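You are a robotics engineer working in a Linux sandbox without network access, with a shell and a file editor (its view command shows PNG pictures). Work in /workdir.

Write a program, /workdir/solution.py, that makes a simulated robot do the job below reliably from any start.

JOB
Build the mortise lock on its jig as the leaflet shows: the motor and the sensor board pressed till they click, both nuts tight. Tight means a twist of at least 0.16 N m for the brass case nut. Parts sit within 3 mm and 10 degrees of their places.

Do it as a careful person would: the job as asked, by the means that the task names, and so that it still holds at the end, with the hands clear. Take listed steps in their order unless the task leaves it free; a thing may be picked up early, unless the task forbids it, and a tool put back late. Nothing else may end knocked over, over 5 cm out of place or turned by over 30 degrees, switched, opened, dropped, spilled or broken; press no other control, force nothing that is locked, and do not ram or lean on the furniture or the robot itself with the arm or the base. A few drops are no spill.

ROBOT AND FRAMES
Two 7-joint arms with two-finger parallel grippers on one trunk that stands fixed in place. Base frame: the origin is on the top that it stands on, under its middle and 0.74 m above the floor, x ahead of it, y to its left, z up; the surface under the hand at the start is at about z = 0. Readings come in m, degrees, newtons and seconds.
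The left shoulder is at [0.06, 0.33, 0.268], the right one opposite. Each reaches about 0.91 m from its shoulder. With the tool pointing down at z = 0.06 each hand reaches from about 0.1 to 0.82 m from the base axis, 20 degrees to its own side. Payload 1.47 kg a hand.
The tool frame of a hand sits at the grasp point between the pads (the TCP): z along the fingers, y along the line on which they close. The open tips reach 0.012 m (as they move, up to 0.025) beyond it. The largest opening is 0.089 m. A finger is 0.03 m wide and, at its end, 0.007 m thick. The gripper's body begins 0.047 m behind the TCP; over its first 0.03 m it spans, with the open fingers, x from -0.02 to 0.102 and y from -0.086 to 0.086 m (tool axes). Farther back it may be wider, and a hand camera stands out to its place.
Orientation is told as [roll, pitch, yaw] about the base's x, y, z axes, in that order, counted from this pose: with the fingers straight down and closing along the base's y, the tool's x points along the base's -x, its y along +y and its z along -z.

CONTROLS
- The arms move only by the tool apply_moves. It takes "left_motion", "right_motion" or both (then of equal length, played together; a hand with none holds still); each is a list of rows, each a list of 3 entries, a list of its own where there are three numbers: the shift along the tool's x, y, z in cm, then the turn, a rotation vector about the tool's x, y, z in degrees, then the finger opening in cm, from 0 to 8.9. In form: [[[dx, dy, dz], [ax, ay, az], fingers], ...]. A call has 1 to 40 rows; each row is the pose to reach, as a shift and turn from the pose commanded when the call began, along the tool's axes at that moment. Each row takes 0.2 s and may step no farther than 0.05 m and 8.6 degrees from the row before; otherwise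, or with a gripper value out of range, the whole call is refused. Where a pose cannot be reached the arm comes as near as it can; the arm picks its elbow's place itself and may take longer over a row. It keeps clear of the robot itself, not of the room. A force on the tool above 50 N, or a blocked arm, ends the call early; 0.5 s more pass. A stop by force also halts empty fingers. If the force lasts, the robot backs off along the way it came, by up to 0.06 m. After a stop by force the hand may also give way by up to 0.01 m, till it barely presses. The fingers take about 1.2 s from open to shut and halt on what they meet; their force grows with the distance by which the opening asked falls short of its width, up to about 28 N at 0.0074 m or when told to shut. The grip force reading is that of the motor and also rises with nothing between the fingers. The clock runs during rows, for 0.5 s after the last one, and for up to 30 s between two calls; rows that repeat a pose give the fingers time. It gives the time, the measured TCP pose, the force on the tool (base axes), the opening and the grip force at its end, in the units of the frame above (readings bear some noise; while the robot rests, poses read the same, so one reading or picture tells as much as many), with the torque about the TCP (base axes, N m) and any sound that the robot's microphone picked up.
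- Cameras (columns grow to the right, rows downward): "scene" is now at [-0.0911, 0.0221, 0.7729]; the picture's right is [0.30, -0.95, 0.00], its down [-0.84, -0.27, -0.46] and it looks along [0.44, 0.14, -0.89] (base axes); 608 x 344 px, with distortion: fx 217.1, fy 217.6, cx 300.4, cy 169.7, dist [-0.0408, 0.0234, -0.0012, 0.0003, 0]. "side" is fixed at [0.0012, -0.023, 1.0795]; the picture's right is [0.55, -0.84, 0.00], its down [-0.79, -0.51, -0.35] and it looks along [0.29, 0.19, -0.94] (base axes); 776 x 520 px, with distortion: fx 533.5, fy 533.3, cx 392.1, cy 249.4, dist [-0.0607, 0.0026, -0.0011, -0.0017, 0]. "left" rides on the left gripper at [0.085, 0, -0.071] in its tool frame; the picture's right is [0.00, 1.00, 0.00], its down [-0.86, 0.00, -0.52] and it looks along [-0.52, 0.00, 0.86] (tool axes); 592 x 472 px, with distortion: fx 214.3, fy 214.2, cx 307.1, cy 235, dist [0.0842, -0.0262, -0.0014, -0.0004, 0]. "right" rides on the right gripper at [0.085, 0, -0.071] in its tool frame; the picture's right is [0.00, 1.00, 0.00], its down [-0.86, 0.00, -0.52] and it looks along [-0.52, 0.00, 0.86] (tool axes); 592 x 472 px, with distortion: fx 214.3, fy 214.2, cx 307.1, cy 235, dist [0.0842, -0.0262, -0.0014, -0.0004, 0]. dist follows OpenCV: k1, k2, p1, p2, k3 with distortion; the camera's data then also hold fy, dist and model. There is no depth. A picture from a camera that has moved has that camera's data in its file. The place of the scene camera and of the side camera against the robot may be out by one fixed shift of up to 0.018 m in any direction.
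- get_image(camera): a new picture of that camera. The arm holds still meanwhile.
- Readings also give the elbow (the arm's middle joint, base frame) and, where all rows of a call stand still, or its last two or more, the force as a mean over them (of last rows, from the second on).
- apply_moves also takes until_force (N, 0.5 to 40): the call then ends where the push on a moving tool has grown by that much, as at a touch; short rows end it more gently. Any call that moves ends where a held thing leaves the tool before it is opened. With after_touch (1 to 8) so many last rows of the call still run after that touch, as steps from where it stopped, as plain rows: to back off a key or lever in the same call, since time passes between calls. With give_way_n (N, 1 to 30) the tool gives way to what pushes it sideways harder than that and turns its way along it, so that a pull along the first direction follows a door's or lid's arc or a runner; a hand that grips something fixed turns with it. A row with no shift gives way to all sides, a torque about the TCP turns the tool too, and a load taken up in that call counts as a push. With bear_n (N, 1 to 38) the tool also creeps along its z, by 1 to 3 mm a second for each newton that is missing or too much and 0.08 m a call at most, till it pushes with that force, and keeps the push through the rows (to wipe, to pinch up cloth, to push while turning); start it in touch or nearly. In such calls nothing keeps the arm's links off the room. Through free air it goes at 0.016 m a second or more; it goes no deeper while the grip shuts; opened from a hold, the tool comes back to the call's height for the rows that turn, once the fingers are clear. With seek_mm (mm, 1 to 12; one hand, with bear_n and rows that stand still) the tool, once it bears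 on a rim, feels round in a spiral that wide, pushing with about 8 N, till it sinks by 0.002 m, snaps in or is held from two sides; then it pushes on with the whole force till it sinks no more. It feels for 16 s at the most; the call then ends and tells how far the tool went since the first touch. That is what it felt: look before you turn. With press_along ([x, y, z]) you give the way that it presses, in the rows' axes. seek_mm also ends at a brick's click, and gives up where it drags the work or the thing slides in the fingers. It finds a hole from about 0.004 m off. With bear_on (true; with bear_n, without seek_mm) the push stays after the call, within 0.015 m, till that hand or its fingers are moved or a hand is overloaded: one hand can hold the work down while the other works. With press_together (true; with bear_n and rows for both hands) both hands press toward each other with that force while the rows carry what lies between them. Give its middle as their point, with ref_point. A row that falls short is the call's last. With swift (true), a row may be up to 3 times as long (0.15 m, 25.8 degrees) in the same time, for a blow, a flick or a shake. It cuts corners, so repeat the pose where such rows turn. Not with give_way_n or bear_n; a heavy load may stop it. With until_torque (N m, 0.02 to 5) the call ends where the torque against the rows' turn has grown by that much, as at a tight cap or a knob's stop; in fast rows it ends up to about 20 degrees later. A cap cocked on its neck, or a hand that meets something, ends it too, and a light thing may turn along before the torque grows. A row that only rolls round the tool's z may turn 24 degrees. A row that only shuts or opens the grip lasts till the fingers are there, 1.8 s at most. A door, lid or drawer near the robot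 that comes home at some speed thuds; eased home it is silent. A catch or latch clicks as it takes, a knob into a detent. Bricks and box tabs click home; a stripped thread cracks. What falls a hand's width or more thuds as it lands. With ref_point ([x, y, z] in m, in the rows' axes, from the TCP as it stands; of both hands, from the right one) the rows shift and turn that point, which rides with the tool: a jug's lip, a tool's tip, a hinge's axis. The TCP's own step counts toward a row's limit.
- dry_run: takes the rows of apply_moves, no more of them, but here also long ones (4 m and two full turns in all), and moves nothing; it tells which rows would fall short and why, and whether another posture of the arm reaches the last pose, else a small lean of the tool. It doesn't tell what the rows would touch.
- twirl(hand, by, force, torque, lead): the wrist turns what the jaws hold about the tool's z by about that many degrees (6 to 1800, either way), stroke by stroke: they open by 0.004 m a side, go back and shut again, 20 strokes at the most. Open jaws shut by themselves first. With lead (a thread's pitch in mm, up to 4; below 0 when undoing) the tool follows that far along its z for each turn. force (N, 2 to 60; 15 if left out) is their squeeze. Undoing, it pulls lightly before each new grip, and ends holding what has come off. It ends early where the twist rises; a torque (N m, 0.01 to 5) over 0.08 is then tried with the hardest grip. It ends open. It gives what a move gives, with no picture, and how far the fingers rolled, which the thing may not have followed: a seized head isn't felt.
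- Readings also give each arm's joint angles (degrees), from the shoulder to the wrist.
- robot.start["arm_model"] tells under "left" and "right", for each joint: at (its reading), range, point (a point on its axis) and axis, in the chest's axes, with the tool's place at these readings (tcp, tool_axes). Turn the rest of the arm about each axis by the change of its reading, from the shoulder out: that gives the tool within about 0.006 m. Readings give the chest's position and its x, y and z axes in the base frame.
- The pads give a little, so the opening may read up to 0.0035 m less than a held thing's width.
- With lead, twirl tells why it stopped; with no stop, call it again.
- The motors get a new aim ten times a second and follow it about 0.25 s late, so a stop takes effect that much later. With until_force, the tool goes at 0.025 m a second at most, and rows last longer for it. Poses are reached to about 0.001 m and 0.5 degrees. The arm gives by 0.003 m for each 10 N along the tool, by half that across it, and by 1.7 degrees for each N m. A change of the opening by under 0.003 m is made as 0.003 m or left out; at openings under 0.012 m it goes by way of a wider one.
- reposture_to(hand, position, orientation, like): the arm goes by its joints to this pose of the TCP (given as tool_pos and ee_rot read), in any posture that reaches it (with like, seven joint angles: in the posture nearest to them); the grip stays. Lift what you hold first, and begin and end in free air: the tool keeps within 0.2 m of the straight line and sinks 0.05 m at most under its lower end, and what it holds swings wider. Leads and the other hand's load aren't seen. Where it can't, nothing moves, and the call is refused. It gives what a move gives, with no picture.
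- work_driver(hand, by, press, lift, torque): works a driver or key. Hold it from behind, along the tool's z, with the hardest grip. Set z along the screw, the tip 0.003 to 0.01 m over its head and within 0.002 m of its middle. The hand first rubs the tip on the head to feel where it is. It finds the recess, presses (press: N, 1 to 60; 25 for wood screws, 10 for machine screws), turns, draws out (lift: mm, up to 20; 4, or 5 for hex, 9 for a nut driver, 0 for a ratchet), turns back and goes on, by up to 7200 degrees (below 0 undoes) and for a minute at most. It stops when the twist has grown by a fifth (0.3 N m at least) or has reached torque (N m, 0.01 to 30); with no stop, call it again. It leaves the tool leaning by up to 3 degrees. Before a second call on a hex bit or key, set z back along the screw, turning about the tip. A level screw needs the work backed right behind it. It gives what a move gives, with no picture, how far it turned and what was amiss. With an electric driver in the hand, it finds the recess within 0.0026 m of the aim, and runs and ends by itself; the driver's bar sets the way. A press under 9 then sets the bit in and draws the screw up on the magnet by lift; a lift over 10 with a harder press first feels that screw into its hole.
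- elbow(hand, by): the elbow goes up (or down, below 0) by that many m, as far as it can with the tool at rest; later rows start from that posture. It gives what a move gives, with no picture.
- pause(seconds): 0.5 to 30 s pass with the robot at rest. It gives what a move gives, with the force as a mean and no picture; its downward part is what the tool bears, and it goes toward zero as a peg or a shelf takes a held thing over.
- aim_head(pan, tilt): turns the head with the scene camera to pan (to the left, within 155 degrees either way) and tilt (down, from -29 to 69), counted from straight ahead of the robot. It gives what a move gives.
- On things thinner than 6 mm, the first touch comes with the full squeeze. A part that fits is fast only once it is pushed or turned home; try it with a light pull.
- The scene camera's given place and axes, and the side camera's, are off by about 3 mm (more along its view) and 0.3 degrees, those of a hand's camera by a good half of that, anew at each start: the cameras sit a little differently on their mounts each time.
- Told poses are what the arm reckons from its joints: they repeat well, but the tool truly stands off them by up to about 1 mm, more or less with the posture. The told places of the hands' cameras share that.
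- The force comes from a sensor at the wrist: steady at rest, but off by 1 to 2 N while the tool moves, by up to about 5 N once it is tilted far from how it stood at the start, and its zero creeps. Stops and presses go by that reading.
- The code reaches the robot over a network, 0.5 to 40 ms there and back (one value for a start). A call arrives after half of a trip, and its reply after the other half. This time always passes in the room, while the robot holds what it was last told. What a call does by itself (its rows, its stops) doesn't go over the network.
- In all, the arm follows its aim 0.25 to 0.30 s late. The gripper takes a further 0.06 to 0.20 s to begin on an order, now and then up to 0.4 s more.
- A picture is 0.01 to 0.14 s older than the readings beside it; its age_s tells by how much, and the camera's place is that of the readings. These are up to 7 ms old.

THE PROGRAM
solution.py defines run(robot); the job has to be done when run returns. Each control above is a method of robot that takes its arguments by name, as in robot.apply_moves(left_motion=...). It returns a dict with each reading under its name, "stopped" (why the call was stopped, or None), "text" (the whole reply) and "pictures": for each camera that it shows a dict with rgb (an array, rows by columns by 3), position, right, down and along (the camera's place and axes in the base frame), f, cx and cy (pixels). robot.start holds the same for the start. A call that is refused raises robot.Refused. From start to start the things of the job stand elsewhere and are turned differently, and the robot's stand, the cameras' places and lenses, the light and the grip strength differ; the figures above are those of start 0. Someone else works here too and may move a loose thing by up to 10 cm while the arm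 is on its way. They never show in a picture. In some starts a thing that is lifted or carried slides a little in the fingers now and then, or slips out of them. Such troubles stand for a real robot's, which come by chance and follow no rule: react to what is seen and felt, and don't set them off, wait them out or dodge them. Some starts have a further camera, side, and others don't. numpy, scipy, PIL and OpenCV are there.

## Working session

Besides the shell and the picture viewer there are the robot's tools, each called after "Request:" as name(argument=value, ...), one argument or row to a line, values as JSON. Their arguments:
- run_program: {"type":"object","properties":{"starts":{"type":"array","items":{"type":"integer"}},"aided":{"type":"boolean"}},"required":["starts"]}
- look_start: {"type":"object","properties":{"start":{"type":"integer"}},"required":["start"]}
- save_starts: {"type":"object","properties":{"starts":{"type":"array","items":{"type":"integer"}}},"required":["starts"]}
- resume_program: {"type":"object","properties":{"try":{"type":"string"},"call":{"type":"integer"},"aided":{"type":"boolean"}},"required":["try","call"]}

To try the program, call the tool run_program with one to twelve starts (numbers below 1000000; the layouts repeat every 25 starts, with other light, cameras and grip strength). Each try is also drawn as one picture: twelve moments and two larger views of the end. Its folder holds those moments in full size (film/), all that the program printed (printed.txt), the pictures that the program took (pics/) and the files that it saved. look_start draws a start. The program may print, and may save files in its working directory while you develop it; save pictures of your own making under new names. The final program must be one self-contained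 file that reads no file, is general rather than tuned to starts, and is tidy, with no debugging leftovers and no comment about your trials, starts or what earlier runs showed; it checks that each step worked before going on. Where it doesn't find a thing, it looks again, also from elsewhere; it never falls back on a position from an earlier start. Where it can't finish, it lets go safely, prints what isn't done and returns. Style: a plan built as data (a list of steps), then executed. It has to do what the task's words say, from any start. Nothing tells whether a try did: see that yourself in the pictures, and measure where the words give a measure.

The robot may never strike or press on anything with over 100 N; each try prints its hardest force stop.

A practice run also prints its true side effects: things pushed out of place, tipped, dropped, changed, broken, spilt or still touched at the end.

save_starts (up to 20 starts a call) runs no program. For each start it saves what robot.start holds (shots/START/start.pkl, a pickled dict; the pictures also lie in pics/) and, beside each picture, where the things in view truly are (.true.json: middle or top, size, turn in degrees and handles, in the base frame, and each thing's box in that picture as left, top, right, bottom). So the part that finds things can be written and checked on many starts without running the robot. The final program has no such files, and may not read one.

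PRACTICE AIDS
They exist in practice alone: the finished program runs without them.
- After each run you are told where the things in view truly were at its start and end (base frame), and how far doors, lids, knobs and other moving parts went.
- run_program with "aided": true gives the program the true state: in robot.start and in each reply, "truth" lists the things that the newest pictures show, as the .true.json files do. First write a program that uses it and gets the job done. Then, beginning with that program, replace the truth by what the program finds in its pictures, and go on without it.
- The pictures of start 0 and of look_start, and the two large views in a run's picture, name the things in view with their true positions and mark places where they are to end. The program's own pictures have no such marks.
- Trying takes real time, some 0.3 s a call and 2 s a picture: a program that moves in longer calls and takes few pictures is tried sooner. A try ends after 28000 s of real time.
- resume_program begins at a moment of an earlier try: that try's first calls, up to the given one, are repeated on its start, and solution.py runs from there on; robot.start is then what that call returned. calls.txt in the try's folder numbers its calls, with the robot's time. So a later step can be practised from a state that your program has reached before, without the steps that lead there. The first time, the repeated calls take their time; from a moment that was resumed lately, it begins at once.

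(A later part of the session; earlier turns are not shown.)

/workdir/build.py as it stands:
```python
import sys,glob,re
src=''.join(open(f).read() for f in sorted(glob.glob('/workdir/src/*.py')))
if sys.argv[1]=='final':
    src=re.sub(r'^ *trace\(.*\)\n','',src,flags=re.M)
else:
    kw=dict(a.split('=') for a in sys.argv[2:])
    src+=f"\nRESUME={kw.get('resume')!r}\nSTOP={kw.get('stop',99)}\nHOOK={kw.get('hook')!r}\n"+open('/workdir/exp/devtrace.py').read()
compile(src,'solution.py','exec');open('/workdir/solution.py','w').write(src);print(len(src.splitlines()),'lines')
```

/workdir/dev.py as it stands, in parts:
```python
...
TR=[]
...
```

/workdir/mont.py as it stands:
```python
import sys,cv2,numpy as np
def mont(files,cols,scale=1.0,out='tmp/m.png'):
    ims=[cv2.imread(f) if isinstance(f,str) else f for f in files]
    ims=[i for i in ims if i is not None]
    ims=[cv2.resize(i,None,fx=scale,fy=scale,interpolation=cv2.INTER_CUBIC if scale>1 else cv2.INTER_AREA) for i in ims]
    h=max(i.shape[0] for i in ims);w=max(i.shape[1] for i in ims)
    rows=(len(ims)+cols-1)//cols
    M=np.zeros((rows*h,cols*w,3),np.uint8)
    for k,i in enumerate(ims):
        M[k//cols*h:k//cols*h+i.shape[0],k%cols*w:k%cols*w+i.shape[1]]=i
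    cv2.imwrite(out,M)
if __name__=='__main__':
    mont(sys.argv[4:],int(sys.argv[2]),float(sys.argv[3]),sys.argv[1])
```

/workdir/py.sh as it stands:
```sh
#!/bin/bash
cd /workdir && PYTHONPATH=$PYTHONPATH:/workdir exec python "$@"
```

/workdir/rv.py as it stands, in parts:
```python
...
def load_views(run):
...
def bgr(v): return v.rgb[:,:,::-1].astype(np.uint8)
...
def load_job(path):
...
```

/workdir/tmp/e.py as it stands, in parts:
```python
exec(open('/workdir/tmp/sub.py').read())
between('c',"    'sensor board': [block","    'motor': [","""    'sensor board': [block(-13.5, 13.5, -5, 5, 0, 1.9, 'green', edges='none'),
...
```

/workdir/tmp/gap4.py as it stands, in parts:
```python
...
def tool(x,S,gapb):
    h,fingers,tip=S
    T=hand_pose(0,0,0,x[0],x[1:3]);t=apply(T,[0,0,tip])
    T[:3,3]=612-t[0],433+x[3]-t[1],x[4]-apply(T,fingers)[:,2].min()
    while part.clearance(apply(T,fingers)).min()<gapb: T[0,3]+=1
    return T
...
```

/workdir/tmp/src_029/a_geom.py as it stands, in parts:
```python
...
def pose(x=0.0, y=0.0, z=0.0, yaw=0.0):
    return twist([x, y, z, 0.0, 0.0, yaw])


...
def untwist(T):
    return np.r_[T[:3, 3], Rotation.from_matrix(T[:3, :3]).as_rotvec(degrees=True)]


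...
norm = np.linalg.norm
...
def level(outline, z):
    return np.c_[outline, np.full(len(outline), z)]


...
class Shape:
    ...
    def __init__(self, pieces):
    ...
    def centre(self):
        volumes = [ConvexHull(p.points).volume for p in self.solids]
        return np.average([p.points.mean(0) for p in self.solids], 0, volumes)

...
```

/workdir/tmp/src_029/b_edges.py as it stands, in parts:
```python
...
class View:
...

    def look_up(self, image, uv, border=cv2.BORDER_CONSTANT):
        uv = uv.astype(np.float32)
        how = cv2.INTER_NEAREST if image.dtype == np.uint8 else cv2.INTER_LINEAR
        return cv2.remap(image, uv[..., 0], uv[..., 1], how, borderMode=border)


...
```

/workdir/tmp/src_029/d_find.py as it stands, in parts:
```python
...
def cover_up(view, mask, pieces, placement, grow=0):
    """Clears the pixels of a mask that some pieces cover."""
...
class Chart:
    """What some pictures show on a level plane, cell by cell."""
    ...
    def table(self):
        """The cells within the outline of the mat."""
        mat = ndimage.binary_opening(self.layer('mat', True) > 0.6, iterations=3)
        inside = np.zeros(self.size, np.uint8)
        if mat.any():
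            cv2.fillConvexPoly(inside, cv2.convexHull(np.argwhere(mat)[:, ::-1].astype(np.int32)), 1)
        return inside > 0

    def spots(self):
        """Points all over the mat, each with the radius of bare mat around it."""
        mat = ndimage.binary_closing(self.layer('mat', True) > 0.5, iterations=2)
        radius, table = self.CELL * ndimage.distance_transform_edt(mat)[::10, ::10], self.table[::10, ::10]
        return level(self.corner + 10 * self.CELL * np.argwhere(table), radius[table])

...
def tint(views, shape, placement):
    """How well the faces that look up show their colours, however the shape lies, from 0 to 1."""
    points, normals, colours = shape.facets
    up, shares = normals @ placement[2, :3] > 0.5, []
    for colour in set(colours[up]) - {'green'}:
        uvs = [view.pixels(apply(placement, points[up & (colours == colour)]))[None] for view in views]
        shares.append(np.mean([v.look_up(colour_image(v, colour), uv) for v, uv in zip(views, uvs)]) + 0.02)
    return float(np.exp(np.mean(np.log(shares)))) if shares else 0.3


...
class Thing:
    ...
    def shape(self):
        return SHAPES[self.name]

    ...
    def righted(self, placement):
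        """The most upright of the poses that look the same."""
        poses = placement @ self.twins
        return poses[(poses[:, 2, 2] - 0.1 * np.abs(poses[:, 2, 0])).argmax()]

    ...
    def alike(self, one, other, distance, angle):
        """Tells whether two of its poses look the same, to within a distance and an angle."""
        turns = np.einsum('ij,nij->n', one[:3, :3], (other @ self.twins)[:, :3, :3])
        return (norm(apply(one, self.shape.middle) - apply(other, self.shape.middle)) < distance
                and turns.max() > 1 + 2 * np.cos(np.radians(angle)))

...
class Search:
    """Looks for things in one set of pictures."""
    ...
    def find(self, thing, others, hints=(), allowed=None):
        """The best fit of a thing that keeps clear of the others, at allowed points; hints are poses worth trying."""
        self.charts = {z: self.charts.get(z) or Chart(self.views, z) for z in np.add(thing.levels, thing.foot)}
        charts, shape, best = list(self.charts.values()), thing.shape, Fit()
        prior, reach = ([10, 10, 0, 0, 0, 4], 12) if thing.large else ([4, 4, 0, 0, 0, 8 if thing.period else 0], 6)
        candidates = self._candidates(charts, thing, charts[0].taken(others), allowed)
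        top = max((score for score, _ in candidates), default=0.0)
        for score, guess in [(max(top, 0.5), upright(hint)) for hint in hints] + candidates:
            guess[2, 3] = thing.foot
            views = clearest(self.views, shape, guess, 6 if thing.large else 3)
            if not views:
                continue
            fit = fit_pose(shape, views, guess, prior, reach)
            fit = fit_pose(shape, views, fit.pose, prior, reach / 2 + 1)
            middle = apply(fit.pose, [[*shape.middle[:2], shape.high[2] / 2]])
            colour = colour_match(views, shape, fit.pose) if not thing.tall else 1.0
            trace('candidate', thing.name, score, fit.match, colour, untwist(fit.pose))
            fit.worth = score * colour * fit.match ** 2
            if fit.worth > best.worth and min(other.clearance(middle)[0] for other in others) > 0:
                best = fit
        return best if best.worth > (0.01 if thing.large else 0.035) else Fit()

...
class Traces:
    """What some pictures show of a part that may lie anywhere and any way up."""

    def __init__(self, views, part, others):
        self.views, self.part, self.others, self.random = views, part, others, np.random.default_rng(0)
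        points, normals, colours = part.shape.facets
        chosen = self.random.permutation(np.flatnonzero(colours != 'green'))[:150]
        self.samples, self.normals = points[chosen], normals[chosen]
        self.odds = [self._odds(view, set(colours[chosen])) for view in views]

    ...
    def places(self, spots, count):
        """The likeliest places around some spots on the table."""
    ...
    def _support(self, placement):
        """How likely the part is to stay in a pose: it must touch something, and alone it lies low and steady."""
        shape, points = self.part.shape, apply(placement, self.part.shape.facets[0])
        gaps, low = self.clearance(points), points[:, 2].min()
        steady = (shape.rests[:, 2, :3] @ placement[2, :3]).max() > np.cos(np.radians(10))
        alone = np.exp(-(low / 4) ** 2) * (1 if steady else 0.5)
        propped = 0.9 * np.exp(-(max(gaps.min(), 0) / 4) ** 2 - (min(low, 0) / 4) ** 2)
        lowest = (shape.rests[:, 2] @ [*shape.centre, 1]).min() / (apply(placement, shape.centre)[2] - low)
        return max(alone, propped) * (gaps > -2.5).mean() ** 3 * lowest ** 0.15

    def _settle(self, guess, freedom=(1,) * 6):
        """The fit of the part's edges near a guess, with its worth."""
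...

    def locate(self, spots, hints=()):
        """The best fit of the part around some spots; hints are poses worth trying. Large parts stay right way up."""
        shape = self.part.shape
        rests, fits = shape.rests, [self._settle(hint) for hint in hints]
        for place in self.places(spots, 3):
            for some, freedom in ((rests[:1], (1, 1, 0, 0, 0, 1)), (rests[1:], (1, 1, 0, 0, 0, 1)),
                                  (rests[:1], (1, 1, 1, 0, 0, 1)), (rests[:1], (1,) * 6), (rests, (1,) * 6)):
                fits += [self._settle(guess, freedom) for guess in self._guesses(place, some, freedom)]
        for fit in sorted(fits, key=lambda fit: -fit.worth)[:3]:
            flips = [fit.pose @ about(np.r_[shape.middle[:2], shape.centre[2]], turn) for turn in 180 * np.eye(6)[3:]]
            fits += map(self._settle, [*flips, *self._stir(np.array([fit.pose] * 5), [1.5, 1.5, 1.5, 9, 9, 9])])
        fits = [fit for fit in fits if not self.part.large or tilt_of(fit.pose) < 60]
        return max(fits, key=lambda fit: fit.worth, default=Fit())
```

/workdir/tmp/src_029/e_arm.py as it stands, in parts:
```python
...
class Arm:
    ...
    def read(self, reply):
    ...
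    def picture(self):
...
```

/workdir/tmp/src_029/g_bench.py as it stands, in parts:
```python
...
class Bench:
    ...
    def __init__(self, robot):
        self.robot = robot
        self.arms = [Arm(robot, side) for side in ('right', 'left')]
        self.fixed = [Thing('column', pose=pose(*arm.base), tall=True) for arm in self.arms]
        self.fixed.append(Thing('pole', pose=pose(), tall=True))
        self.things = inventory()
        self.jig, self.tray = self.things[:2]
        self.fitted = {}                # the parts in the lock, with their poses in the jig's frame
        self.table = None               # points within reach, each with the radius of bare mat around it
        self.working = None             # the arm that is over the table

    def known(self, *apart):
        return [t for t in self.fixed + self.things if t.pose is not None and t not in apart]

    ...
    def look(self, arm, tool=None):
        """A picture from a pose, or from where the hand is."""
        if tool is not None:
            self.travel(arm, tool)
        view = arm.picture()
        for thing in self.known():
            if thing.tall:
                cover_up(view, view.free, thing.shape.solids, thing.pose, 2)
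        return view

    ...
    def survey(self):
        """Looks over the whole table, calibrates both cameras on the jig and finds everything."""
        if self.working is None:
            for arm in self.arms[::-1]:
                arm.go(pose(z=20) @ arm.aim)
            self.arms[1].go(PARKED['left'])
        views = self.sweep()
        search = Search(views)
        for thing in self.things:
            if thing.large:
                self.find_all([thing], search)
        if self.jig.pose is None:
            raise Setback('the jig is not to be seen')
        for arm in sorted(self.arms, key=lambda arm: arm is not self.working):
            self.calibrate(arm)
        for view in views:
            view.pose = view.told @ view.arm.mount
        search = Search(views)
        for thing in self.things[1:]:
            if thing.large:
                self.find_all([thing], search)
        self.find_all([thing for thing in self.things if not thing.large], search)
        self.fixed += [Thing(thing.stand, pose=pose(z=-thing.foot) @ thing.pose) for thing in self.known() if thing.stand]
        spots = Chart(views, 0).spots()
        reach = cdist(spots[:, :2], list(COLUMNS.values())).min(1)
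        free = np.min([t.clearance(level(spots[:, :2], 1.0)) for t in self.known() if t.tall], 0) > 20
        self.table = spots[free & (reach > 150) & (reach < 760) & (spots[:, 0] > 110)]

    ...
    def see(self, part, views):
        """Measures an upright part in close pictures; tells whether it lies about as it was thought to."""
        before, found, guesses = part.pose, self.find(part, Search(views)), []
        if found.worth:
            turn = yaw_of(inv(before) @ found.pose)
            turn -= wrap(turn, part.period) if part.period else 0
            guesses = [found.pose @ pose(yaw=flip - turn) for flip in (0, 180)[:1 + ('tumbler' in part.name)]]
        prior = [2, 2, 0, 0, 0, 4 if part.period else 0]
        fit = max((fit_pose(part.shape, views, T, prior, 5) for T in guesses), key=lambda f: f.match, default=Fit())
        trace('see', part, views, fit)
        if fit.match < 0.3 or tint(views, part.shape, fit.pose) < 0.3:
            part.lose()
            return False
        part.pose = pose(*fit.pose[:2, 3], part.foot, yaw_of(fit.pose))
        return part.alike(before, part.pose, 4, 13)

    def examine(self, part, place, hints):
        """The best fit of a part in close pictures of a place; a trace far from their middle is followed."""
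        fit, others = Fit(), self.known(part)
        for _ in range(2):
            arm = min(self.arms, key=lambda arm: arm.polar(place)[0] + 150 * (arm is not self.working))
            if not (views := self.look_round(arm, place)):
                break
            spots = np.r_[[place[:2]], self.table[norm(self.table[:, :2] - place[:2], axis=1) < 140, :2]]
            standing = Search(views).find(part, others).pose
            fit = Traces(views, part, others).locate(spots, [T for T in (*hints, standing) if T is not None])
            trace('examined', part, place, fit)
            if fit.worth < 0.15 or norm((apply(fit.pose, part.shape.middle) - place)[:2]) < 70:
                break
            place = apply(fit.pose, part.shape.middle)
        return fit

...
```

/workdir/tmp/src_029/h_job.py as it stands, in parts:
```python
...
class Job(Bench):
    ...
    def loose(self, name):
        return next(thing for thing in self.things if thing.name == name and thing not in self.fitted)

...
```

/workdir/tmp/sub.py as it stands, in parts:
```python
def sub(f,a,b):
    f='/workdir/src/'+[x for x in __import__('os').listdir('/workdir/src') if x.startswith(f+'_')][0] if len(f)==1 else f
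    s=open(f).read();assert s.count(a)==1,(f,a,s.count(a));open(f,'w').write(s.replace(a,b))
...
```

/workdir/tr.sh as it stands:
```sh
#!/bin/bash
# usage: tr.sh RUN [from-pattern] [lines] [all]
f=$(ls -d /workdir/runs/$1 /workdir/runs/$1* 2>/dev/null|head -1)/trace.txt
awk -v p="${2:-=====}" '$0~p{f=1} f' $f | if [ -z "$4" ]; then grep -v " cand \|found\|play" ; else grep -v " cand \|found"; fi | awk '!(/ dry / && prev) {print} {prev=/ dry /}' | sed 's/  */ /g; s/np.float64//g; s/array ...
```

```bash
cd /workdir; cat tmp/sub.py; cat > tmp/e1.py <<'E'
exec(open('/workdir/tmp/sub.py').read())
sub('b','''    def look_up(self, image''','''    def ground(self):
        """Where each pixel's ray meets the plane of the table."""
        uv = np.mgrid[1.5:self.width:4, 1.5:self.height:4].T
        lens = np.array([[self.focal[0], 0, self.centre[0]], [0, self.focal[1], self.centre[1]], [0, 0, 1]])
        rays = level(cv2.undistortPoints(uv.reshape(-1, 1, 2), lens, self.dist)[:, 0], 1) @ self.pose[:3, :3].T
        points = self.pose[:2, 3] + self.pose[2, 3] * rays[:, :2] / np.maximum(-rays[:, 2:], 1e-3)
        return cv2.resize(points.reshape(uv.shape), (self.width, self.height))

    def look_up(self, image''')
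sub('g','''        self.working = None ''','''        self.edges = np.zeros((0, 3))   # the lines that bound the mat
        self.working = None ''')
sub('g','''        """A picture from a pose, or from where the hand is."""''','''        """A picture of the table from a pose, or from where the hand is."""''')
sub('g','''        view = arm.picture()
        for thing in self.known():''','''        view = arm.picture()
        view.free[(view.ground() @ self.edges[:, :2].T + self.edges[:, 2] > 0).any(2)] = 0
        for thing in self.known():''')
sub('g','''        spots = Chart(views, 0).spots()
''','''        spots = Chart(views, 0).spots()
        self.edges = ConvexHull(spots[:, :2]).equations
''')
sub('g','''        if fit.match < 0.3 or tint(views, part.shape, fit.pose) < 0.3:''','''        if fit.match < 0.3 or max(tint([view], part.shape, fit.pose) for view in views) < 0.3:''')
sub('d','''    """How well the faces that look up show their colours, however the shape lies, from 0 to 1."""
    points, normals, colours = shape.facets
    up, shares = normals @ placement[2, :3] > 0.5, []''','''    """How well the lit and the black faces show their colours, however the shape lies, from 0 to 1."""
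    points, normals, colours = shape.facets
    up, shares = (normals @ placement[2, :3] > 0.5) | (colours == 'black'), []''')
sub('d','''    def __init__(self, views, part, others):
        self.views, self.part, self.others, self.random = views, part, others, np.random.default_rng(0)
''','''    def __init__(self, views, part, others, hints=()):
        self.views, self.part, self.others, self.random = views, part, others, np.random.default_rng(0)
        self.hints = hints              # poses in which the part may well rest
''')
sub('d','''        return max(alone, propped) * (gaps > -2.5).mean() ** 3 * lowest ** 0.15
''','''        known = any(self.part.alike(placement, hint, 3, 8) for hint in self.hints)
        return max(max(alone, propped) * (gaps > -2.5).mean() ** 3 * lowest ** 0.15, 0.8 * known)
''')
sub('d','''    def locate(self, spots, hints=()):
        """The best fit of the part around some spots; hints are poses worth trying. Large parts stay right way up."""''','''    def locate(self, spots):
        """The best fit of the part around some spots; large parts stay right way up."""''')
sub('d','[self._settle(hint) for hint in hints]','[self._settle(hint) for hint in self.hints]')
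sub('g','''Traces(views, part, others).locate(spots, [T for T in (*hints, standing) if T is not None])''','''Traces(views, part, others, [T for T in (*hints, standing) if T is not None]).locate(spots)''')
E
python tmp/e1.py; cat dev.py; ls runs/029_start5/state_* | sed -n 20,40p; ls runs/029_start34/state*|head -3
```

```text
def sub(f,a,b):
    f='/workdir/src/'+[x for x in __import__('os').listdir('/workdir/src') if x.startswith(f+'_')][0] if len(f)==1 else f
    s=open(f).read();assert s.count(a)==1,(f,a,s.count(a));open(f,'w').write(s.replace(a,b))
def between(f,a,z,b):
    f='/workdir/src/'+[x for x in __import__('os').listdir('/workdir/src') if x.startswith(f+'_')][0] if len(f)==1 else f
    s=open(f).read();assert s.count(a)==1,(f,a,s.count(a));i=s.index(a);j=s.index(z,i+1) if z else len(s);open(f,'w').write(s[:i]+b+s[j:])
import glob,pickle
for f in sorted(glob.glob('/workdir/src/*.py')): exec(compile(open(f).read(),f,'exec'))
from mont import mont
JIG=SHAPES['jig']
TR=[]
def trace(*a): TR.append(a)
np.set_printoptions(precision=2,suppress=True,linewidth=200)
def draw(view,shape,T,scale=3,pad=25,sites=True,roi=None,size=None):
    C=inv(view.pose)@T
    s=Sites(view,shape,C,2.0,spacing=3.0)
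    uv=view.project(apply(C,shape.points))
    x0,y0=np.maximum(uv.min(0)-pad,0).astype(int);x1,y1=np.minimum(uv.max(0)+pad,[view.width,view.height]).astype(int)
    if roi: x0,y0,x1,y1=roi
    if size: scale=size/max(x1-x0,y1-y0,1)
    if x1-x0<2 or y1-y0<2: return np.zeros((10,10,3),np.uint8)
    im=cv2.resize(view.rgb[y0:y1,x0:x1,::-1].astype(np.uint8),None,fx=scale,fy=scale,interpolation=cv2.INTER_CUBIC)
    if sites:
        for p in s.uv:
            q=(p-[x0,y0]+0.5)*scale-0.5
            cv2.circle(im,(int(q[0]*16),int(q[1]*16)),16,(255,0,255),-1,cv2.LINE_AA,4)
    return im
def static_mask(rgbs):
    sd=np.std(np.array(rgbs,np.float32),0).mean(2); mean=np.mean(rgbs,(0,3))
    m=(np.max(rgbs,(0,3))<95); m[405:]=1
    m=cv2.dilate(cv2.morphologyEx(m.astype(np.uint8),cv2.MORPH_CLOSE,np.ones((25,25))),np.ones((9,9)))
    return (1-m).astype(np.uint8)
def model_fit(build,params,views,T0,poseprior,fixed=(),sig=1.5,iters=(5,3,2,2,2),perview=(0.15,0.05),verbose=True):
    """joint fit of model parameters, object pose and small per-view corrections"""
    names=[k for k in params if k not in fixed];P=dict(params);T=T0.copy();nv=len(views);D=np.zeros((nv,6));Tt=np.zeros(6)
    for width in iters:
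        shape=Shape(build(P));n=len(names)+6+6*nv
        dV=[(np.concatenate([p.points for p in build({**P,k:P[k]+0.02})])-shape.points) for k in names]
        Js=[];S=[]
        for vi,v in enumerate(views):
            C=twist(D[vi])@inv(v.pose)@T
            s=Sites(v,shape,C,width);S.append(s);J=np.zeros((len(s.t),n))
            for k,dv in enumerate(dV):
                dp=dv[shape.i[s.edge]]*(1-s.t[:,None])+dv[shape.j[s.edge]]*s.t[:,None]
                if np.any(dp): J[:,k]=((v.project(apply(C,s.points+dp))-s.uv)*s.normal).sum(1)/0.02
            for k,d in enumerate(0.02*np.eye(6)):
                J[:,len(names)+k]=s.shift(C@twist(d))/0.02
                J[:,len(names)+6+6*vi+k]=s.shift(twist(d)@C)/0.02
            Js.append(J)
        J=np.concatenate(Js);off=np.concatenate([s.offset for s in S]);st=np.concatenate([s.strength for s in S]);ln=np.concatenate([s.length for s in S])
        prior=np.r_[[sig]*len(names),np.maximum(poseprior,1e-3),([perview[0]]*3+[perview[1]]*3)*nv]
        cur=np.r_[[P[k]-params[k] for k in names],Tt,D.ravel()];x=np.zeros(n)
        for sigma in np.geomspace(width/2,0.55,8):
            miss=off-(J@x)[:,None];like=st*np.exp(-0.5*(miss/sigma)**2);share=like/(like.sum(1,keepdims=True)+0.25);w=ln/5/sigma**2
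            H=(J.T*w*share.sum(1))@J+np.diag(prior**-2.)
            x=x+np.linalg.solve(H,J.T@(w*(share*miss).sum(1))-(x+cur)/prior**2)
        for k,nm in enumerate(names):P[nm]+=x[k]
        T=T@twist(x[len(names):len(names)+6]);Tt+=x[len(names):len(names)+6];D+=x[len(names)+6:].reshape(nv,6)
    sd=np.sqrt(np.diag(np.linalg.inv(H)))
    match=(st*np.exp(-0.5*(miss/0.7)**2)).max(1)@ln/ln.sum()
    if verbose:
        print('match',round(match,3),'pose',untwist(T))
        print(', '.join(f'{k}={P[k]:.2f}'+(f'(±{sd[i]:.1f})' if sd[i]>0.12 else '') for i,k in enumerate(names)))
    return P,T,D
runs/029_start5/state_0734.pkl
runs/029_start5/state_0768.pkl
runs/029_start5/state_0805.pkl
runs/029_start5/state_0846.pkl
runs/029_start5/state_0884.pkl
runs/029_start5/state_0894.pkl
runs/029_start5/state_1024.pkl
runs/029_start5/state_1162.pkl
runs/029_start5/state_1303.pkl
runs/029_start5/state_1443.pkl
runs/029_start5/state_1465.pkl
runs/029_start5/state_1606.pkl
runs/029_start5/state_1746.pkl
runs/029_start5/state_1876.pkl
runs/029_start5/state_2005.pkl
runs/029_start5/state_2146.pkl
runs/029_start5/state_2286.pkl
runs/029_start5/state_2426.pkl
runs/029_start5/state_2567.pkl
runs/029_start5/state_2590.pkl
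runs/029_start34/state_0090.pkl
runs/029_start34/state_0103.pkl
runs/029_start34/state_0111.pkl
```

```bash
cd /workdir; cat >> rv.py <<'E'
def mask_views(job,V):
    sweep=[v for v in V[1:] if v.m['step']=='survey'][:17]
    for v in V[1:]:
        for t in job.known():
            if t.tall: cover_up(v,v.free,t.shape.solids,t.pose,2)
    sp=Chart(sweep,0).spots();h=ConvexHull(sp[:,:2]);job.edges=h.equations
    for v in V[1:]:
        v.colours={};v.free[(v.ground()@job.edges[:,:2].T+job.edges[:,2]>0).any(2)]=0
    return sp[h.vertices,:2]
E
cat > tmp/bar3.py <<'E'
from rv import *
import time
ims=[]
for run,st,name in (('029_start5','0884','bar'),('029_start34','0090','spring')):
    V=load_views(run);job,step=load_job(f'runs/{run}/state_{st}.pkl')
    t=time.time();print(mask_views(job,V).round().tolist(),(time.time()-t)/len(V))
    vs=[v for v in V[1:] if v.m['step']==name]
    bar=job.loose('bar');P=bar.pose.copy();TR.clear()
    print(run,job.see(bar,vs[:2]),untwist(bar.pose) if bar.pose is not None else None)
    for a in TR:
        if a[0]=='candidate':print('  ',np.array(a[2:5]),a[5][[0,1,5]])
    bar.pose=None;bar.last=P
    groups=[vs[2:5]] if run=='029_start5' else [vs[4:7],vs[7:10]]
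    if run=='029_start5':
        tr=Traces(vs[5:22],bar,job.known(bar));print('places',tr.places(job.table[:,:2],5));groups+=[vs[22+3*i:25+3*i] for i in range(5)]
    for views in groups:
        place=views[0].tool[:3,3];others=job.known(bar)
        spots=np.r_[[place[:2]],job.table[norm(job.table[:,:2]-place[:2],axis=1)<140,:2]]
        standing=Search(views).find(bar,others).pose
        fit=Traces(views,bar,others,[T for T in (P,standing) if T is not None]).locate(spots)
        print(place,fit.worth,fit.match,fit.pose is not None and untwist(bar.righted(fit.pose)))
    ims.append(np.hstack([(bgr(v)*(0.4+0.6*v.free[...,None])).astype(np.uint8) for v in (vs[0],vs[1],vs[4])]))
cv2.imwrite('tmp/bar3.jpg',cv2.resize(np.vstack(ims),None,fx=0.7,fy=0.7))
E
./py.sh tmp/bar3.py
```

```text
[[-40.0, 751.0], [-40.0, -369.0], [-20.0, -409.0], [80.0, -429.0], [600.0, -429.0], [640.0, -409.0], [700.0, -369.0], [780.0, -309.0], [840.0, -249.0], [860.0, -69.0], [900.0, 531.0], [900.0, 731.0], [740.0, 751.0]] 0.02071380053305064
029_start5 True [443.23 583.72   8.     0.     0.     6.32]
   [0.5  0.64 0.65] [443.23 583.72   6.32]
   [0.44 0.64 0.66] [443.23 583.72  96.27]
   [0.41 0.42 0.65] [441.38 590.6   20.28]
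   [0.27 0.48 0.5 ] [443.94 578.16  10.94]
places [array([444.11, 584.67,  28.  ]), array([744.11, 396.67,   4.  ]), array([744.11, 372.67,   4.  ]), array([748.11, 424.67,   4.  ]), array([748.11, 336.67,   4.  ])]
[443.6 583.1 102.1] 0.26943864506283266 0.6198403868028625 [443.16 583.48   6.59   0.16   0.4   94.23]
[136.7 776.4 102. ] 0.0 0.0 [443.25 583.02   8.     0.     0.   100.8 ]
[108.6 776.3 101.9] 0.0 0.0 [443.25 583.02   8.     0.     0.   100.8 ]
[204.1 776.7 102.1] 0.021070195287489556 0.41321166982333385 [438.31 594.88   9.12  20.61  -0.11  33.07]
[443.9 584.5 101.8] 0.24798739146829288 0.5840455492207317 [442.68 583.87   6.46  -0.35   0.84 -86.56]
[159.5 776.3 101.9] 0.0023902870765609126 0.29497687622003604 [439.96 587.8    0.25   8.05   2.63  26.19]
[[-40.0, 754.0], [-40.0, -366.0], [-20.0, -406.0], [120.0, -426.0], [600.0, -426.0], [660.0, -386.0], [840.0, -206.0], [860.0, -66.0], [900.0, 534.0], [900.0, 734.0], [720.0, 754.0]] 0.026162425132646952
029_start34 False [433.94 579.72   8.     0.     0.     1.8 ]
   [0.5  0.41 0.52] [432.67 586.13  14.67]
   [0.42 0.53 0.61] [434.04 579.71   3.58]
   [0.42 0.45 0.65] [433.03 580.07  34.3 ]
   [0.3  0.24 0.34] [438.05 566.45  19.85]
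   [0.28 0.32 0.48] [437.3  569.1   15.28]
[366.2 713.2 101.9] 0.17388124066629682 0.7498439609925353 [434.77 579.28  25.41  -1.08  -0.23   3.37]
[227.5 775.6 101.8] 0.08650613093703989 0.3317141727517783 [234.8  627.31   3.82 -61.08  74.42 -63.98]
```

View /workdir/tmp/bar3.jpg

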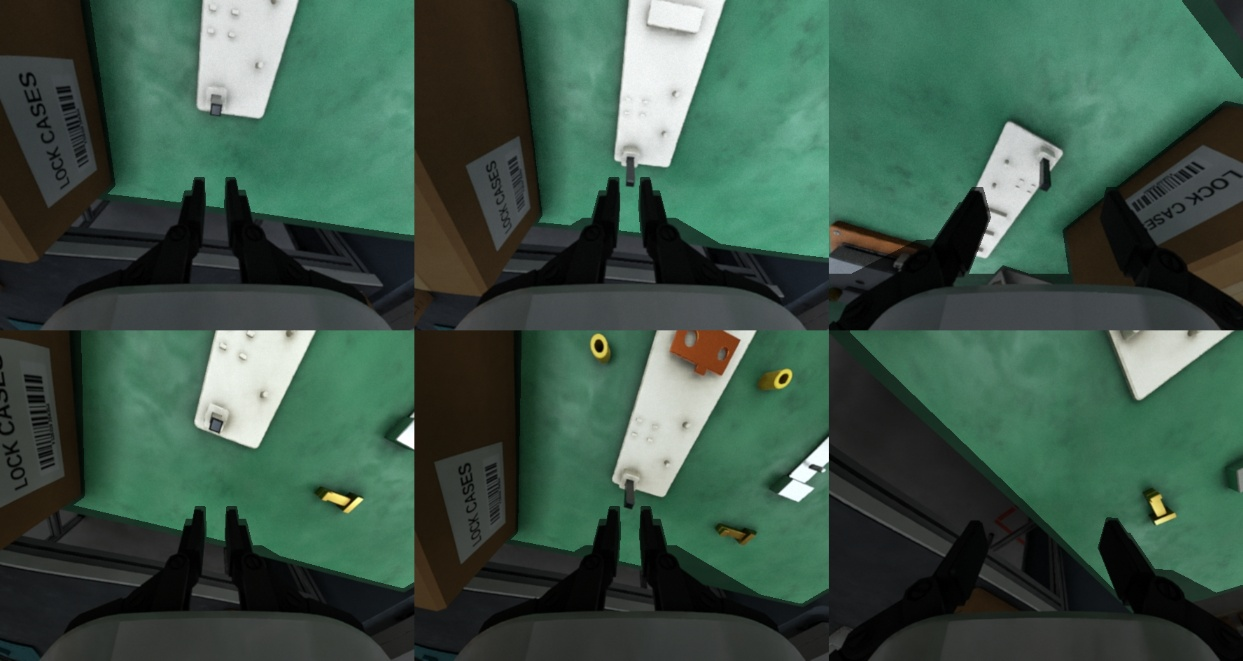

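```bash
cd /workdir; python - <<'E'
exec(open('/workdir/tmp/sub.py').read())
sub('g','self.edges[:, 2] > 0).any(2)] = 0','self.edges[:, 2] > 10).any(2)] = 0')
E
sed -i 's/job.edges\[:,2\]>0/job.edges[:,2]>10/' rv.py; grep -n "=====" runs/028_start29/trace.txt | head -12; grep -n "=====" runs/028_start32/trace.txt | head; sed -n '140,146p;216,220p' runs/028_start29/calls.txt | cut -c1-150; python build.py dev stop=4 resume=/workdir/runs/028_start29/state_0218.pkl
```

```text
126:[90 95s] ===== 0 spring 0 cpu 16
152:[128 145s] ===== 1 latch bolt 0 cpu 17
166:[144 159s] ===== 1 latch bolt 1 cpu 18
187:[178 201s] ===== 1 latch bolt 2 cpu 28
216:[218 257s] ===== 1 latch bolt 3 cpu 42
350:[404 371s] ===== 2 dead bolt 0 cpu 59
382:[444 407s] ===== 2 dead bolt 1 cpu 62
407:[473 432s] ===== 2 dead bolt 2 cpu 64
432:[501 454s] ===== 2 dead bolt 3 cpu 67
457:[529 476s] ===== 2 dead bolt 4 cpu 70
482:[557 497s] ===== 2 dead bolt 5 cpu 73
507:[585 518s] ===== 2 dead bolt 6 cpu 75
120:[90 97s] ===== 0 spring 0 cpu 15
135:[105 126s] ===== 0 spring 1 cpu 19
144:[121 143s] ===== 0 spring 2 cpu 21
153:[134 157s] ===== 0 spring 3 cpu 25
162:[147 172s] ===== 0 spring 4 cpu 29
171:[160 187s] ===== 0 spring 5 cpu 33
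180:[173 202s] ===== 0 spring 6 cpu 37
189:[186 216s] ===== 0 spring 7 cpu 41
198:[199 231s] ===== 0 spring 8 cpu 46
207:[212 246s] ===== 0 spring 9 cpu 50
140 156.0 s apply_moves
141 157.4 s apply_moves
142 157.4 s get_image
143 158.4 s apply_moves
144 159.1 s apply_moves
145 160.3 s apply_moves
146 160.3 s dry_run
216 254.2 s apply_moves
217 255.5 s apply_moves
218 256.9 s apply_moves
219 258.3 s apply_moves
220 258.3 s dry_run
2167 lines
```

Request:
resume_program(
  try="028_start29",
  call=218,
  aided=true,
)

```text
start 29: the program ran to its end; ended at 411 s after 128 calls; force stops 0; side effects: none; picture: runs/030_start29/film.png
truly, at the start (base frame, m): brass latch bolt middle [0.465, 0.173, 0.009], turned -174.0 degrees; red bolt spring middle [0.477, 0.364, 0.006], turned -175.0 degrees; bronze follower middle [0.369, 0.647, 0.01], turned -86.0 degrees; steel dead bolt middle [0.256, 0.405, 0.009], turned 176.0 degrees; brass tumbler plate middle [0.415, 0.352, 0.018], turned -90.0 degrees; blue tumbler plate middle [0.415, 0.404, 0.018], turned -90.0 degrees; copper tumbler plate middle [0.415, 0.456, 0.018], turned -90.0 degrees; large white gear middle [0.207, 0.02, 0.008], turned 51.0 degrees; small black gear middle [0.2, 0.099, 0.008], turned 36.0 degrees; yellow spacer sleeve middle [0.335, 0.353, 0.01], turned -39.0 degrees; yellow spacer sleeve middle [0.433, 0.236, 0.01], turned 145.0 degrees; mortise case cover middle [0.472, -0.129, 0.014], turned 173.0 degrees; square handle bar middle [0.433, 0.58, 0.04], turned -90.0 degrees; brass case nut middle [0.447, 0.044, 0.009], turned 21.0 degrees; brass case nut middle [0.121, -0.064, 0.009], turned -114.0 degrees; worm drive motor middle [0.124, 0.248, 0.008], turned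 3.0 degrees
truly, at the end (base frame, m): brass latch bolt middle [0.322, 0.24, 0.024], turned -90.0 degrees; red bolt spring middle [0.276, 0.241, 0.021], turned 90.0 degrees; bronze follower middle [0.304, 0.219, 0.025], turned -91.0 degrees; steel dead bolt middle [0.309, 0.166, 0.024], turned -90.0 degrees; brass tumbler plate middle [0.415, 0.352, 0.018], turned -90.0 degrees; blue tumbler plate middle [0.415, 0.404, 0.018], turned -90.0 degrees; copper tumbler plate middle [0.415, 0.456, 0.018], turned -90.0 degrees; large white gear middle [0.207, 0.02, 0.008], turned 51.0 degrees; small black gear middle [0.2, 0.099, 0.008], turned 36.0 degrees; yellow spacer sleeve middle [0.335, 0.353, 0.01], turned -39.0 degrees; yellow spacer sleeve middle [0.433, 0.236, 0.01], turned 145.0 degrees; mortise case cover middle [0.472, -0.129, 0.014], turned 173.0 degrees; square handle bar middle [0.433, 0.58, 0.04], turned -90.0 degrees; brass case nut middle [0.447, 0.044, 0.009], turned 21.0 degrees; brass case nut middle [0.121, -0.064, 0.009], turned -114.0 degrees; worm drive motor middle [0.124, 0.248, 0.008], turned 3.0 degrees
```

```bash
cd /workdir; W=160 ./tr.sh 030_start29 ===== 14 all; grep -n "repostured\|SETBACK\|=====" runs/030_start29/trace.txt | cut -c1-160; python build.py dev stop=1 resume=/workdir/runs/028_start32/state_0121.pkl
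```

```text
[218 0s] ===== 1 latch bolt 0 cpu 1
[220 260s] play left 14 [ 390.1 331.2 329.2 -179.8 0.3] miss [ 0.1 -1.2 0.8 -0.2] F [ 0.7 0.2 -0.2] w 66.8
[223 263s] play left 2 [ 390.3 331.3 329.4 -179.9 0.22] miss [ 0.27 -0.94 0.36 -0.04] F [ 0.3 0.2 -0.4] w 66.8
[224 270s] note repostured [-0.8, -28.8, 0.6, 127.2, 0.3, 81.8, -0.1] None
[227 274s] play left 14 [ 314.6 -27.1 101.5 -144.6 0.1] miss [-1.73 -0.23 0.5 0.31] F [0.3 0.5 0. ] w 87.7
[231 278s] play left 13 [315.2 -25.8 101.9 125.6 0.14] miss [-0.93 0.48 0.1 0.11] F [0.6 0.2 0.2] w 87.7
[235 282s] play left 13 [315.9 -25.9 102.2 35.6 0.32] miss [-0.03 0.44 -0.2 0.11] F [0.7 0.6 0. ] w 87.7
[237 283s] examined latch bolt [316.13 -26.28 8.3 ] worth 0.78 m 0.80 s 1.41 c 0.78 sh 1.57 su 0.99 [ 317.81 -24.7 0.35 0.79 -147.64] err [-0.17 0.42 -0.35 0.36
[238 283s] way left cost 3.36 open 34.0 [325.32 -36.41 30.92 122.36 0. ] [335.33 240.29 45.92 179.93 0. ]
[242 297s] play left 12 [290.4 18.2 61.1 122.3 0.1] miss [ 0.18 0.27 -0.18 0.06] F [0.7 0.5 0.1] w 33.7
[246 299s] play left 3 [325.6 -35.7 60.5 122.2 0.1] miss [-0.45 -0.61 0.42 0.16] F [0.4 0.6 0. ] w 33.7
[247 299s] see latch bolt m 0.70 c 0.97 [ 317.5 -24.46 0. 0. -147.61] d [ 0. 0. 0. -0. -0. 0.] err [-0.5 0.54 -0.7 0.39 0. ]
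[248 301s] play left 7 {'until_force': 4.0} [324.5 -36.5 36.8 122.2 0.1] miss [-0.08 0.54 0.12 0.19] F [0.5 0.2 0.1] w 33.7
[249 302s] play left 4 {'until_force': 4.0} [325.2 -35.9 30.7 122.2 0.1] miss [-0.21 -0.38 0.22 0.19] F [ 0.2 0.8 -0.3] w 33.7
1:[218 0s] ===== 1 latch bolt 0 cpu 1
4:[224 270s] note repostured [-0.8, -28.8, 0.6, 127.2, 0.3, 81.8, -0.1] None
34:[271 325s] ===== 2 dead bolt 0 cpu 11
60:[306 365s] ===== 3 follower 0 cpu 12
2167 lines
```

Request:
resume_program(
  try="028_start32",
  call=121,
  aided=true,
)

```text
start 32: the program ran to its end; ended at 991 s after 1153 calls; force stops 0; side effects: none; picture: runs/031_start32/film.png
truly, at the start (base frame, m): brass latch bolt middle [0.175, 0.238, 0.009], turned -114.0 degrees; red bolt spring middle [0.152, 0.329, 0.006], turned -179.0 degrees; bronze follower middle [0.284, 0.309, 0.01], turned 57.0 degrees; steel dead bolt middle [0.41, 0.65, 0.009], turned -62.0 degrees; brass tumbler plate middle [0.397, 0.354, 0.018], turned -87.0 degrees; blue tumbler plate middle [0.394, 0.406, 0.018], turned -87.0 degrees; copper tumbler plate middle [0.391, 0.458, 0.018], turned -87.0 degrees; large white gear middle [0.369, -0.027, 0.008], turned -2.0 degrees; small black gear middle [0.299, -0.084, 0.008], turned -58.0 degrees; yellow spacer sleeve middle [0.232, 0.54, 0.01], turned 73.0 degrees; yellow spacer sleeve middle [0.483, 0.45, 0.01], turned 103.0 degrees; mortise case cover middle [0.363, -0.294, 0.014], turned -112.0 degrees; square handle bar middle [0.403, 0.582, 0.04], turned -87.0 degrees; brass case nut middle [0.385, -0.08, 0.009], turned -72.0 degrees; brass case nut middle [0.146, 0.124, 0.009], turned -54.0 degrees; worm drive motor middle [0.435, -0.036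, 0.008], turned -84.0 degrees
truly, at the end (base frame, m): brass latch bolt middle [0.297, 0.389, 0.009], turned -60.0 degrees; red bolt spring middle [0.117, 0.281, 0.006], turned -32.0 degrees; bronze follower middle [0.284, 0.309, 0.01], turned 57.0 degrees; steel dead bolt middle [0.41, 0.65, 0.009], turned -62.0 degrees; brass tumbler plate middle [0.397, 0.354, 0.018], turned -87.0 degrees; blue tumbler plate middle [0.394, 0.406, 0.018], turned -87.0 degrees; copper tumbler plate middle [0.391, 0.458, 0.018], turned -87.0 degrees; large white gear middle [0.369, -0.027, 0.008], turned -2.0 degrees; small black gear middle [0.299, -0.084, 0.008], turned -58.0 degrees; yellow spacer sleeve middle [0.232, 0.54, 0.01], turned 73.0 degrees; yellow spacer sleeve middle [0.483, 0.45, 0.01], turned 103.0 degrees; mortise case cover middle [0.363, -0.294, 0.014], turned -112.0 degrees; square handle bar middle [0.403, 0.582, 0.04], turned -83.0 degrees; brass case nut middle [0.385, -0.08, 0.009], turned -72.0 degrees; brass case nut middle [0.146, 0.124, 0.009], turned -54.0 degrees; worm drive motor middle [0.435, -0.036, 0.008], turned -84.0 degrees
Traceback (most recent call last):
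  File "solution.py", line 2161, in run
    for step in PLAN[st['index']:STOP]: job.build(step)
                                        ~~~~~~~~~^^^^^^
  File "solution.py", line 2028, in build
    raise Setback(trouble or f'the {part.name} does not stay in its seat')
<run_path>.Setback: there is no way to take the spring
```

```bash
cd /workdir; W=200 ./tr.sh 031_start32 ===== 60
```

```text
[121 0s] ===== 0 spring 0 cpu 1
[125 157s] dry right hand would fall short: row 13, 14 (row 13: the arm would meet the robot's body; short by 0.01 m and 0.0 degrees; no clear posture reaches the last pose from here; it does with the
[157 161s] way right cost 21.53 open 21.0 [114.93 249.12 25.88 -82.7 60.5 ] [114.93 249.12 55.88 -82.7 60.5 ]
[165 169s] see spring m 0.81 c 0.98 [112.68 278.87 0. 0. 175.69] d [ 0. 0. 0. -0. 0. 0.01] err [ -1.32 0.87 -0.5 -179.31 149. ]
[168 176s] gripped 0.0 of 10.98884124467568 [0.9 1.1 0.1] 20.6
[168 176s] note SETBACK the spring is not rightly between the fingers
[168 176s] ===== 0 spring 1 cpu 9
[176 187s] note repostured [0.3, -29.0, -0.1, 127.4, -0.2, 81.6, 0.2] None
[190 202s] examined spring [112.68 278.87 5.5 ] worth 0.48 m 0.82 s 1.18 c 0.75 sh 0.62 su 0.98 [116.38 281.12 0.48 0.96 149.35] err [ -0.59 0.21 -0.02 -178.65 150. ] TRUE [(([117., 281., 6.]), 150)] 
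[194 217s] dry right hand would fall short: row 13, 14 (row 13: the arm would meet the robot's body; short by 0.024 m and 0.0 degrees; no clear posture reaches the last pose from here)
[256 229s] way left cost 21.27 open 37.5 [124.68 270.25 26.14 -52.97 59.26] [124.68 270.25 56.14 -52.97 59.26]
[265 238s] see spring m 0.78 c 0.71 [115.89 280.64 0. 0. 148.9 ] d [ 0. -0. 0. 0. -0. -0.03] err [ -1.11 -0.36 -0.5 -179.1 150. ]
[267 242s] note SETBACK the fingers met something over the spring
[267 242s] ===== 0 spring 2 cpu 18
[282 258s] examined spring [115.89 280.64 5.5 ] worth 0.47 m 0.78 s 1.23 c 0.75 sh 0.64 su 1.00 [115.83 281.55 -0.13 3.62 148.97] err [ -0.88 0.36 -0.64 -179.03 150. ] TRUE [(([117., 281., 6.]), 150)]
[286 270s] dry right hand would fall short: row 13, 14 (row 13: the arm would meet the robot's body; short by 0.024 m and 0.0 degrees; no clear posture reaches the last pose from here)
[324 277s] way left cost 24.62 open 37.4 [122.98 270.76 27.12 -57.11 64.48] [122.98 270.76 57.12 -57.11 64.48]
[333 285s] see spring m 0.77 c 0.71 [116.08 280.45 0. 0. 148.37] d [-0.03 0.01 0. 0. -0. 0.09] err [ -0.92 -0.55 -0.5 -179.63 150. ]
[335 289s] note SETBACK the fingers met something over the spring
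[335 289s] ===== 0 spring 3 cpu 23
[343 302s] note repostured [-0.1, -29.0, 0.1, 127.4, 0.1, 81.6, -0.3] None
[356 317s] examined spring [116.08 280.45 5.5 ] worth 0.47 m 0.81 s 1.23 c 0.67 sh 0.62 su 0.99 [116.03 281.35 0.27 3.25 149.24] err [ -0.68 0.24 -0.23 -178.76 150. ] TRUE [(([117., 281., 6.]), 150)] 
[360 327s] dry right hand would fall short: row 13, 14 (row 13: the arm would meet the robot's body; short by 0.019 m and 0.0 degrees; no clear posture reaches the last pose from here)
[408 334s] way left cost 2.57 open 21.8 [169.28 239.63 30.22 155.78 15. ] [169.28 239.63 60.22 155.78 15. ]
[416 345s] see latch bolt m 0.79 c 0.96 [ 174.23 237.82 0. 0. -114.16] d [ 0. 0. 0. -0. -0. -0.] err [-0.77 -0.18 -0.7 -0.16 0. ]
[419 350s] gripped 12.0 of 11.8 [-0.5 -0.3 -0.4] 27.8
[420 350s] held m 0.70 n 284 [-0.09 0. -0. -0. -0. -0.04] err [-0.67 0.27 -0.68 -0.12 0. ]
[426 355s] vacant 497 taken 0.00
[428 359s] laid early 0.0 [296.68 388.63 0.02 0.1 -60.1 ] hand [ 291.3 385.6 29.2 -150.09 15. ]
[431 362s] ===== 0 spring 4 cpu 32
[434 366s] dry right hand would fall short: row 13, 14 (row 13: the arm would meet the robot's body; short by 0.021 m and 0.0 degrees; no clear posture reaches the last pose from here)
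[482 373s] way left cost 1.75 open 18.0 [ 403.61 581.59 80.77 -171.63 0. ] [ 403.61 581.59 110.77 -171.63 0. ]
[490 378s] see bar m 0.71 c 0.52 [403.57 582.73 8. 0. 93.81] d [ 0. 0. -0. 0. -0. -0.] err [ 0.57 0.73 -0. -179.19 0. ]
[493 383s] gripped 7.9 of 8 [-0.3 -0.2 0. ] 28.1
[494 383s] held m 0.37 n 78 [ 0.05 0.04 0. -0. -0. 0.44] err [ 0.68 -0.12 0. 178.46 1. ]
[503 399s] note SETBACK there is no way to take the spring
[503 399s] ===== 0 spring 5 cpu 40
[518 416s] examined spring [116.32 281.24 5.5 ] worth 0.45 m 0.78 s 1.20 c 0.74 sh 0.64 su 0.98 [116.77 281.2 0.41 2.99 145.77] err [ -0.5 0.09 -0.1 177.77 150. ] TRUE [(([117., 281., 6.]), 150)] next
[522 426s] dry right hand would fall short: row 13, 14 (row 13: the arm would meet the robot's body; short by 0.019 m and 0.0 degrees; no clear posture reaches the last pose from here)
[537 427s] way left cost 18.28 open 37.0 [125.52 271.2 29.34 132.05 48.55] [125.52 271.2 59.34 132.05 48.55]
[539 429s] dry left hand would fall short: row 8 (row 8: the arm would meet the robot's body; short by 0.035 m and 0.0 degrees; another posture of the arm reaches the last pose)
[546 435s] see spring m 0.92 c 0.69 [116.55 281.12 -0. 0. 149.43] d [ 0. 0. -0. -0. 0. 0.04] err [ -0.45 0.12 -0.5 -178.57 150. ]
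[546 435s] ===== 0 spring 6 cpu 45
[549 441s] dry right hand would fall short: row 13, 14 (row 13: the arm would meet the robot's body; short by 0.019 m and 0.0 degrees; no clear posture reaches the last pose from here)
[597 448s] way left cost 1.75 open 18.0 [ 403.88 582.78 80.67 -176.44 0. ] [ 403.88 582.78 110.67 -176.44 0. ]
[605 452s] see bar m 0.70 c 0.58 [403.2 582.98 7.9 0. 94.37] d [ 0. 0. -0. -0. -0. -0.03] err [ 0.2 -0.02 -0.1 -179.63 0. ]
[608 458s] gripped 7.9 of 8 [ 0.2 -0.1 0. ] 27.7
[609 458s] held m 0.33 n 79 [ 0.06 0.05 0. -0. -0. 1.06] err [ 0.38 0.29 -0.1 179.35 0. ]
[618 474s] note SETBACK there is no way to take the spring
[618 474s] ===== 0 spring 7 cpu 52
[633 491s] examined spring [116.55 281.12 5.5 ] worth 0.46 m 0.79 s 1.25 c 0.75 sh 0.62 su 0.99 [116.2 281.26 -0.07 1.31 150.16] err [ -0.69 0.32 -0.57 -177.84 150. ] TRUE [(([117., 281., 6.]), 150)] 
[637 501s] dry right hand would fall short: row 13, 14 (row 13: the arm would meet the robot's body; short by 0.021 m and 0.0 degrees; no clear posture reaches the last pose from here)
[676 506s] way left cost 34.24 open 37.2 [124.07 267.96 25.97 -59.84 60. ] [124.07 267.96 55.97 -59.84 60. ]
[685 514s] see spring m 0.82 c 0.65 [116.03 280.42 -0. 0. 147.94] d [ 0. -0. -0. 0. -0. -0.03] err [ -0.97 -0.58 -0.5 179.94 150. ]
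[687 518s] note SETBACK the fingers met something over the spring
[687 518s] ===== 0 spring 8 cpu 58
[695 531s] note repostured [-0.1, -28.9, 0.1, 127.2, 0.0, 81.9, -0.2] None
[708 546s] examined spring [116.03 280.42 5.5 ] worth 0.45 m 0.77 s 1.19 c 0.73 sh 0.64 su 0.99 [116.17 281.48 0.08 2.08 147.5 ] err [ -0.81 0.28 -0.43 179.5 150. ] TRUE [(([117., 281., 6.]), 150)] ne
[712 556s] dry right hand would fall short: row 13, 14 (row 13: the arm would meet the robot's body; short by 0.02 m and 0.0 degrees; no clear posture reaches the last pose from here)
[730 557s] way left cost 1.75 open 18.0 [403.39 583.06 81.07 -86.66 0. ] [403.39 583.06 111.07 -86.66 0. ]
```

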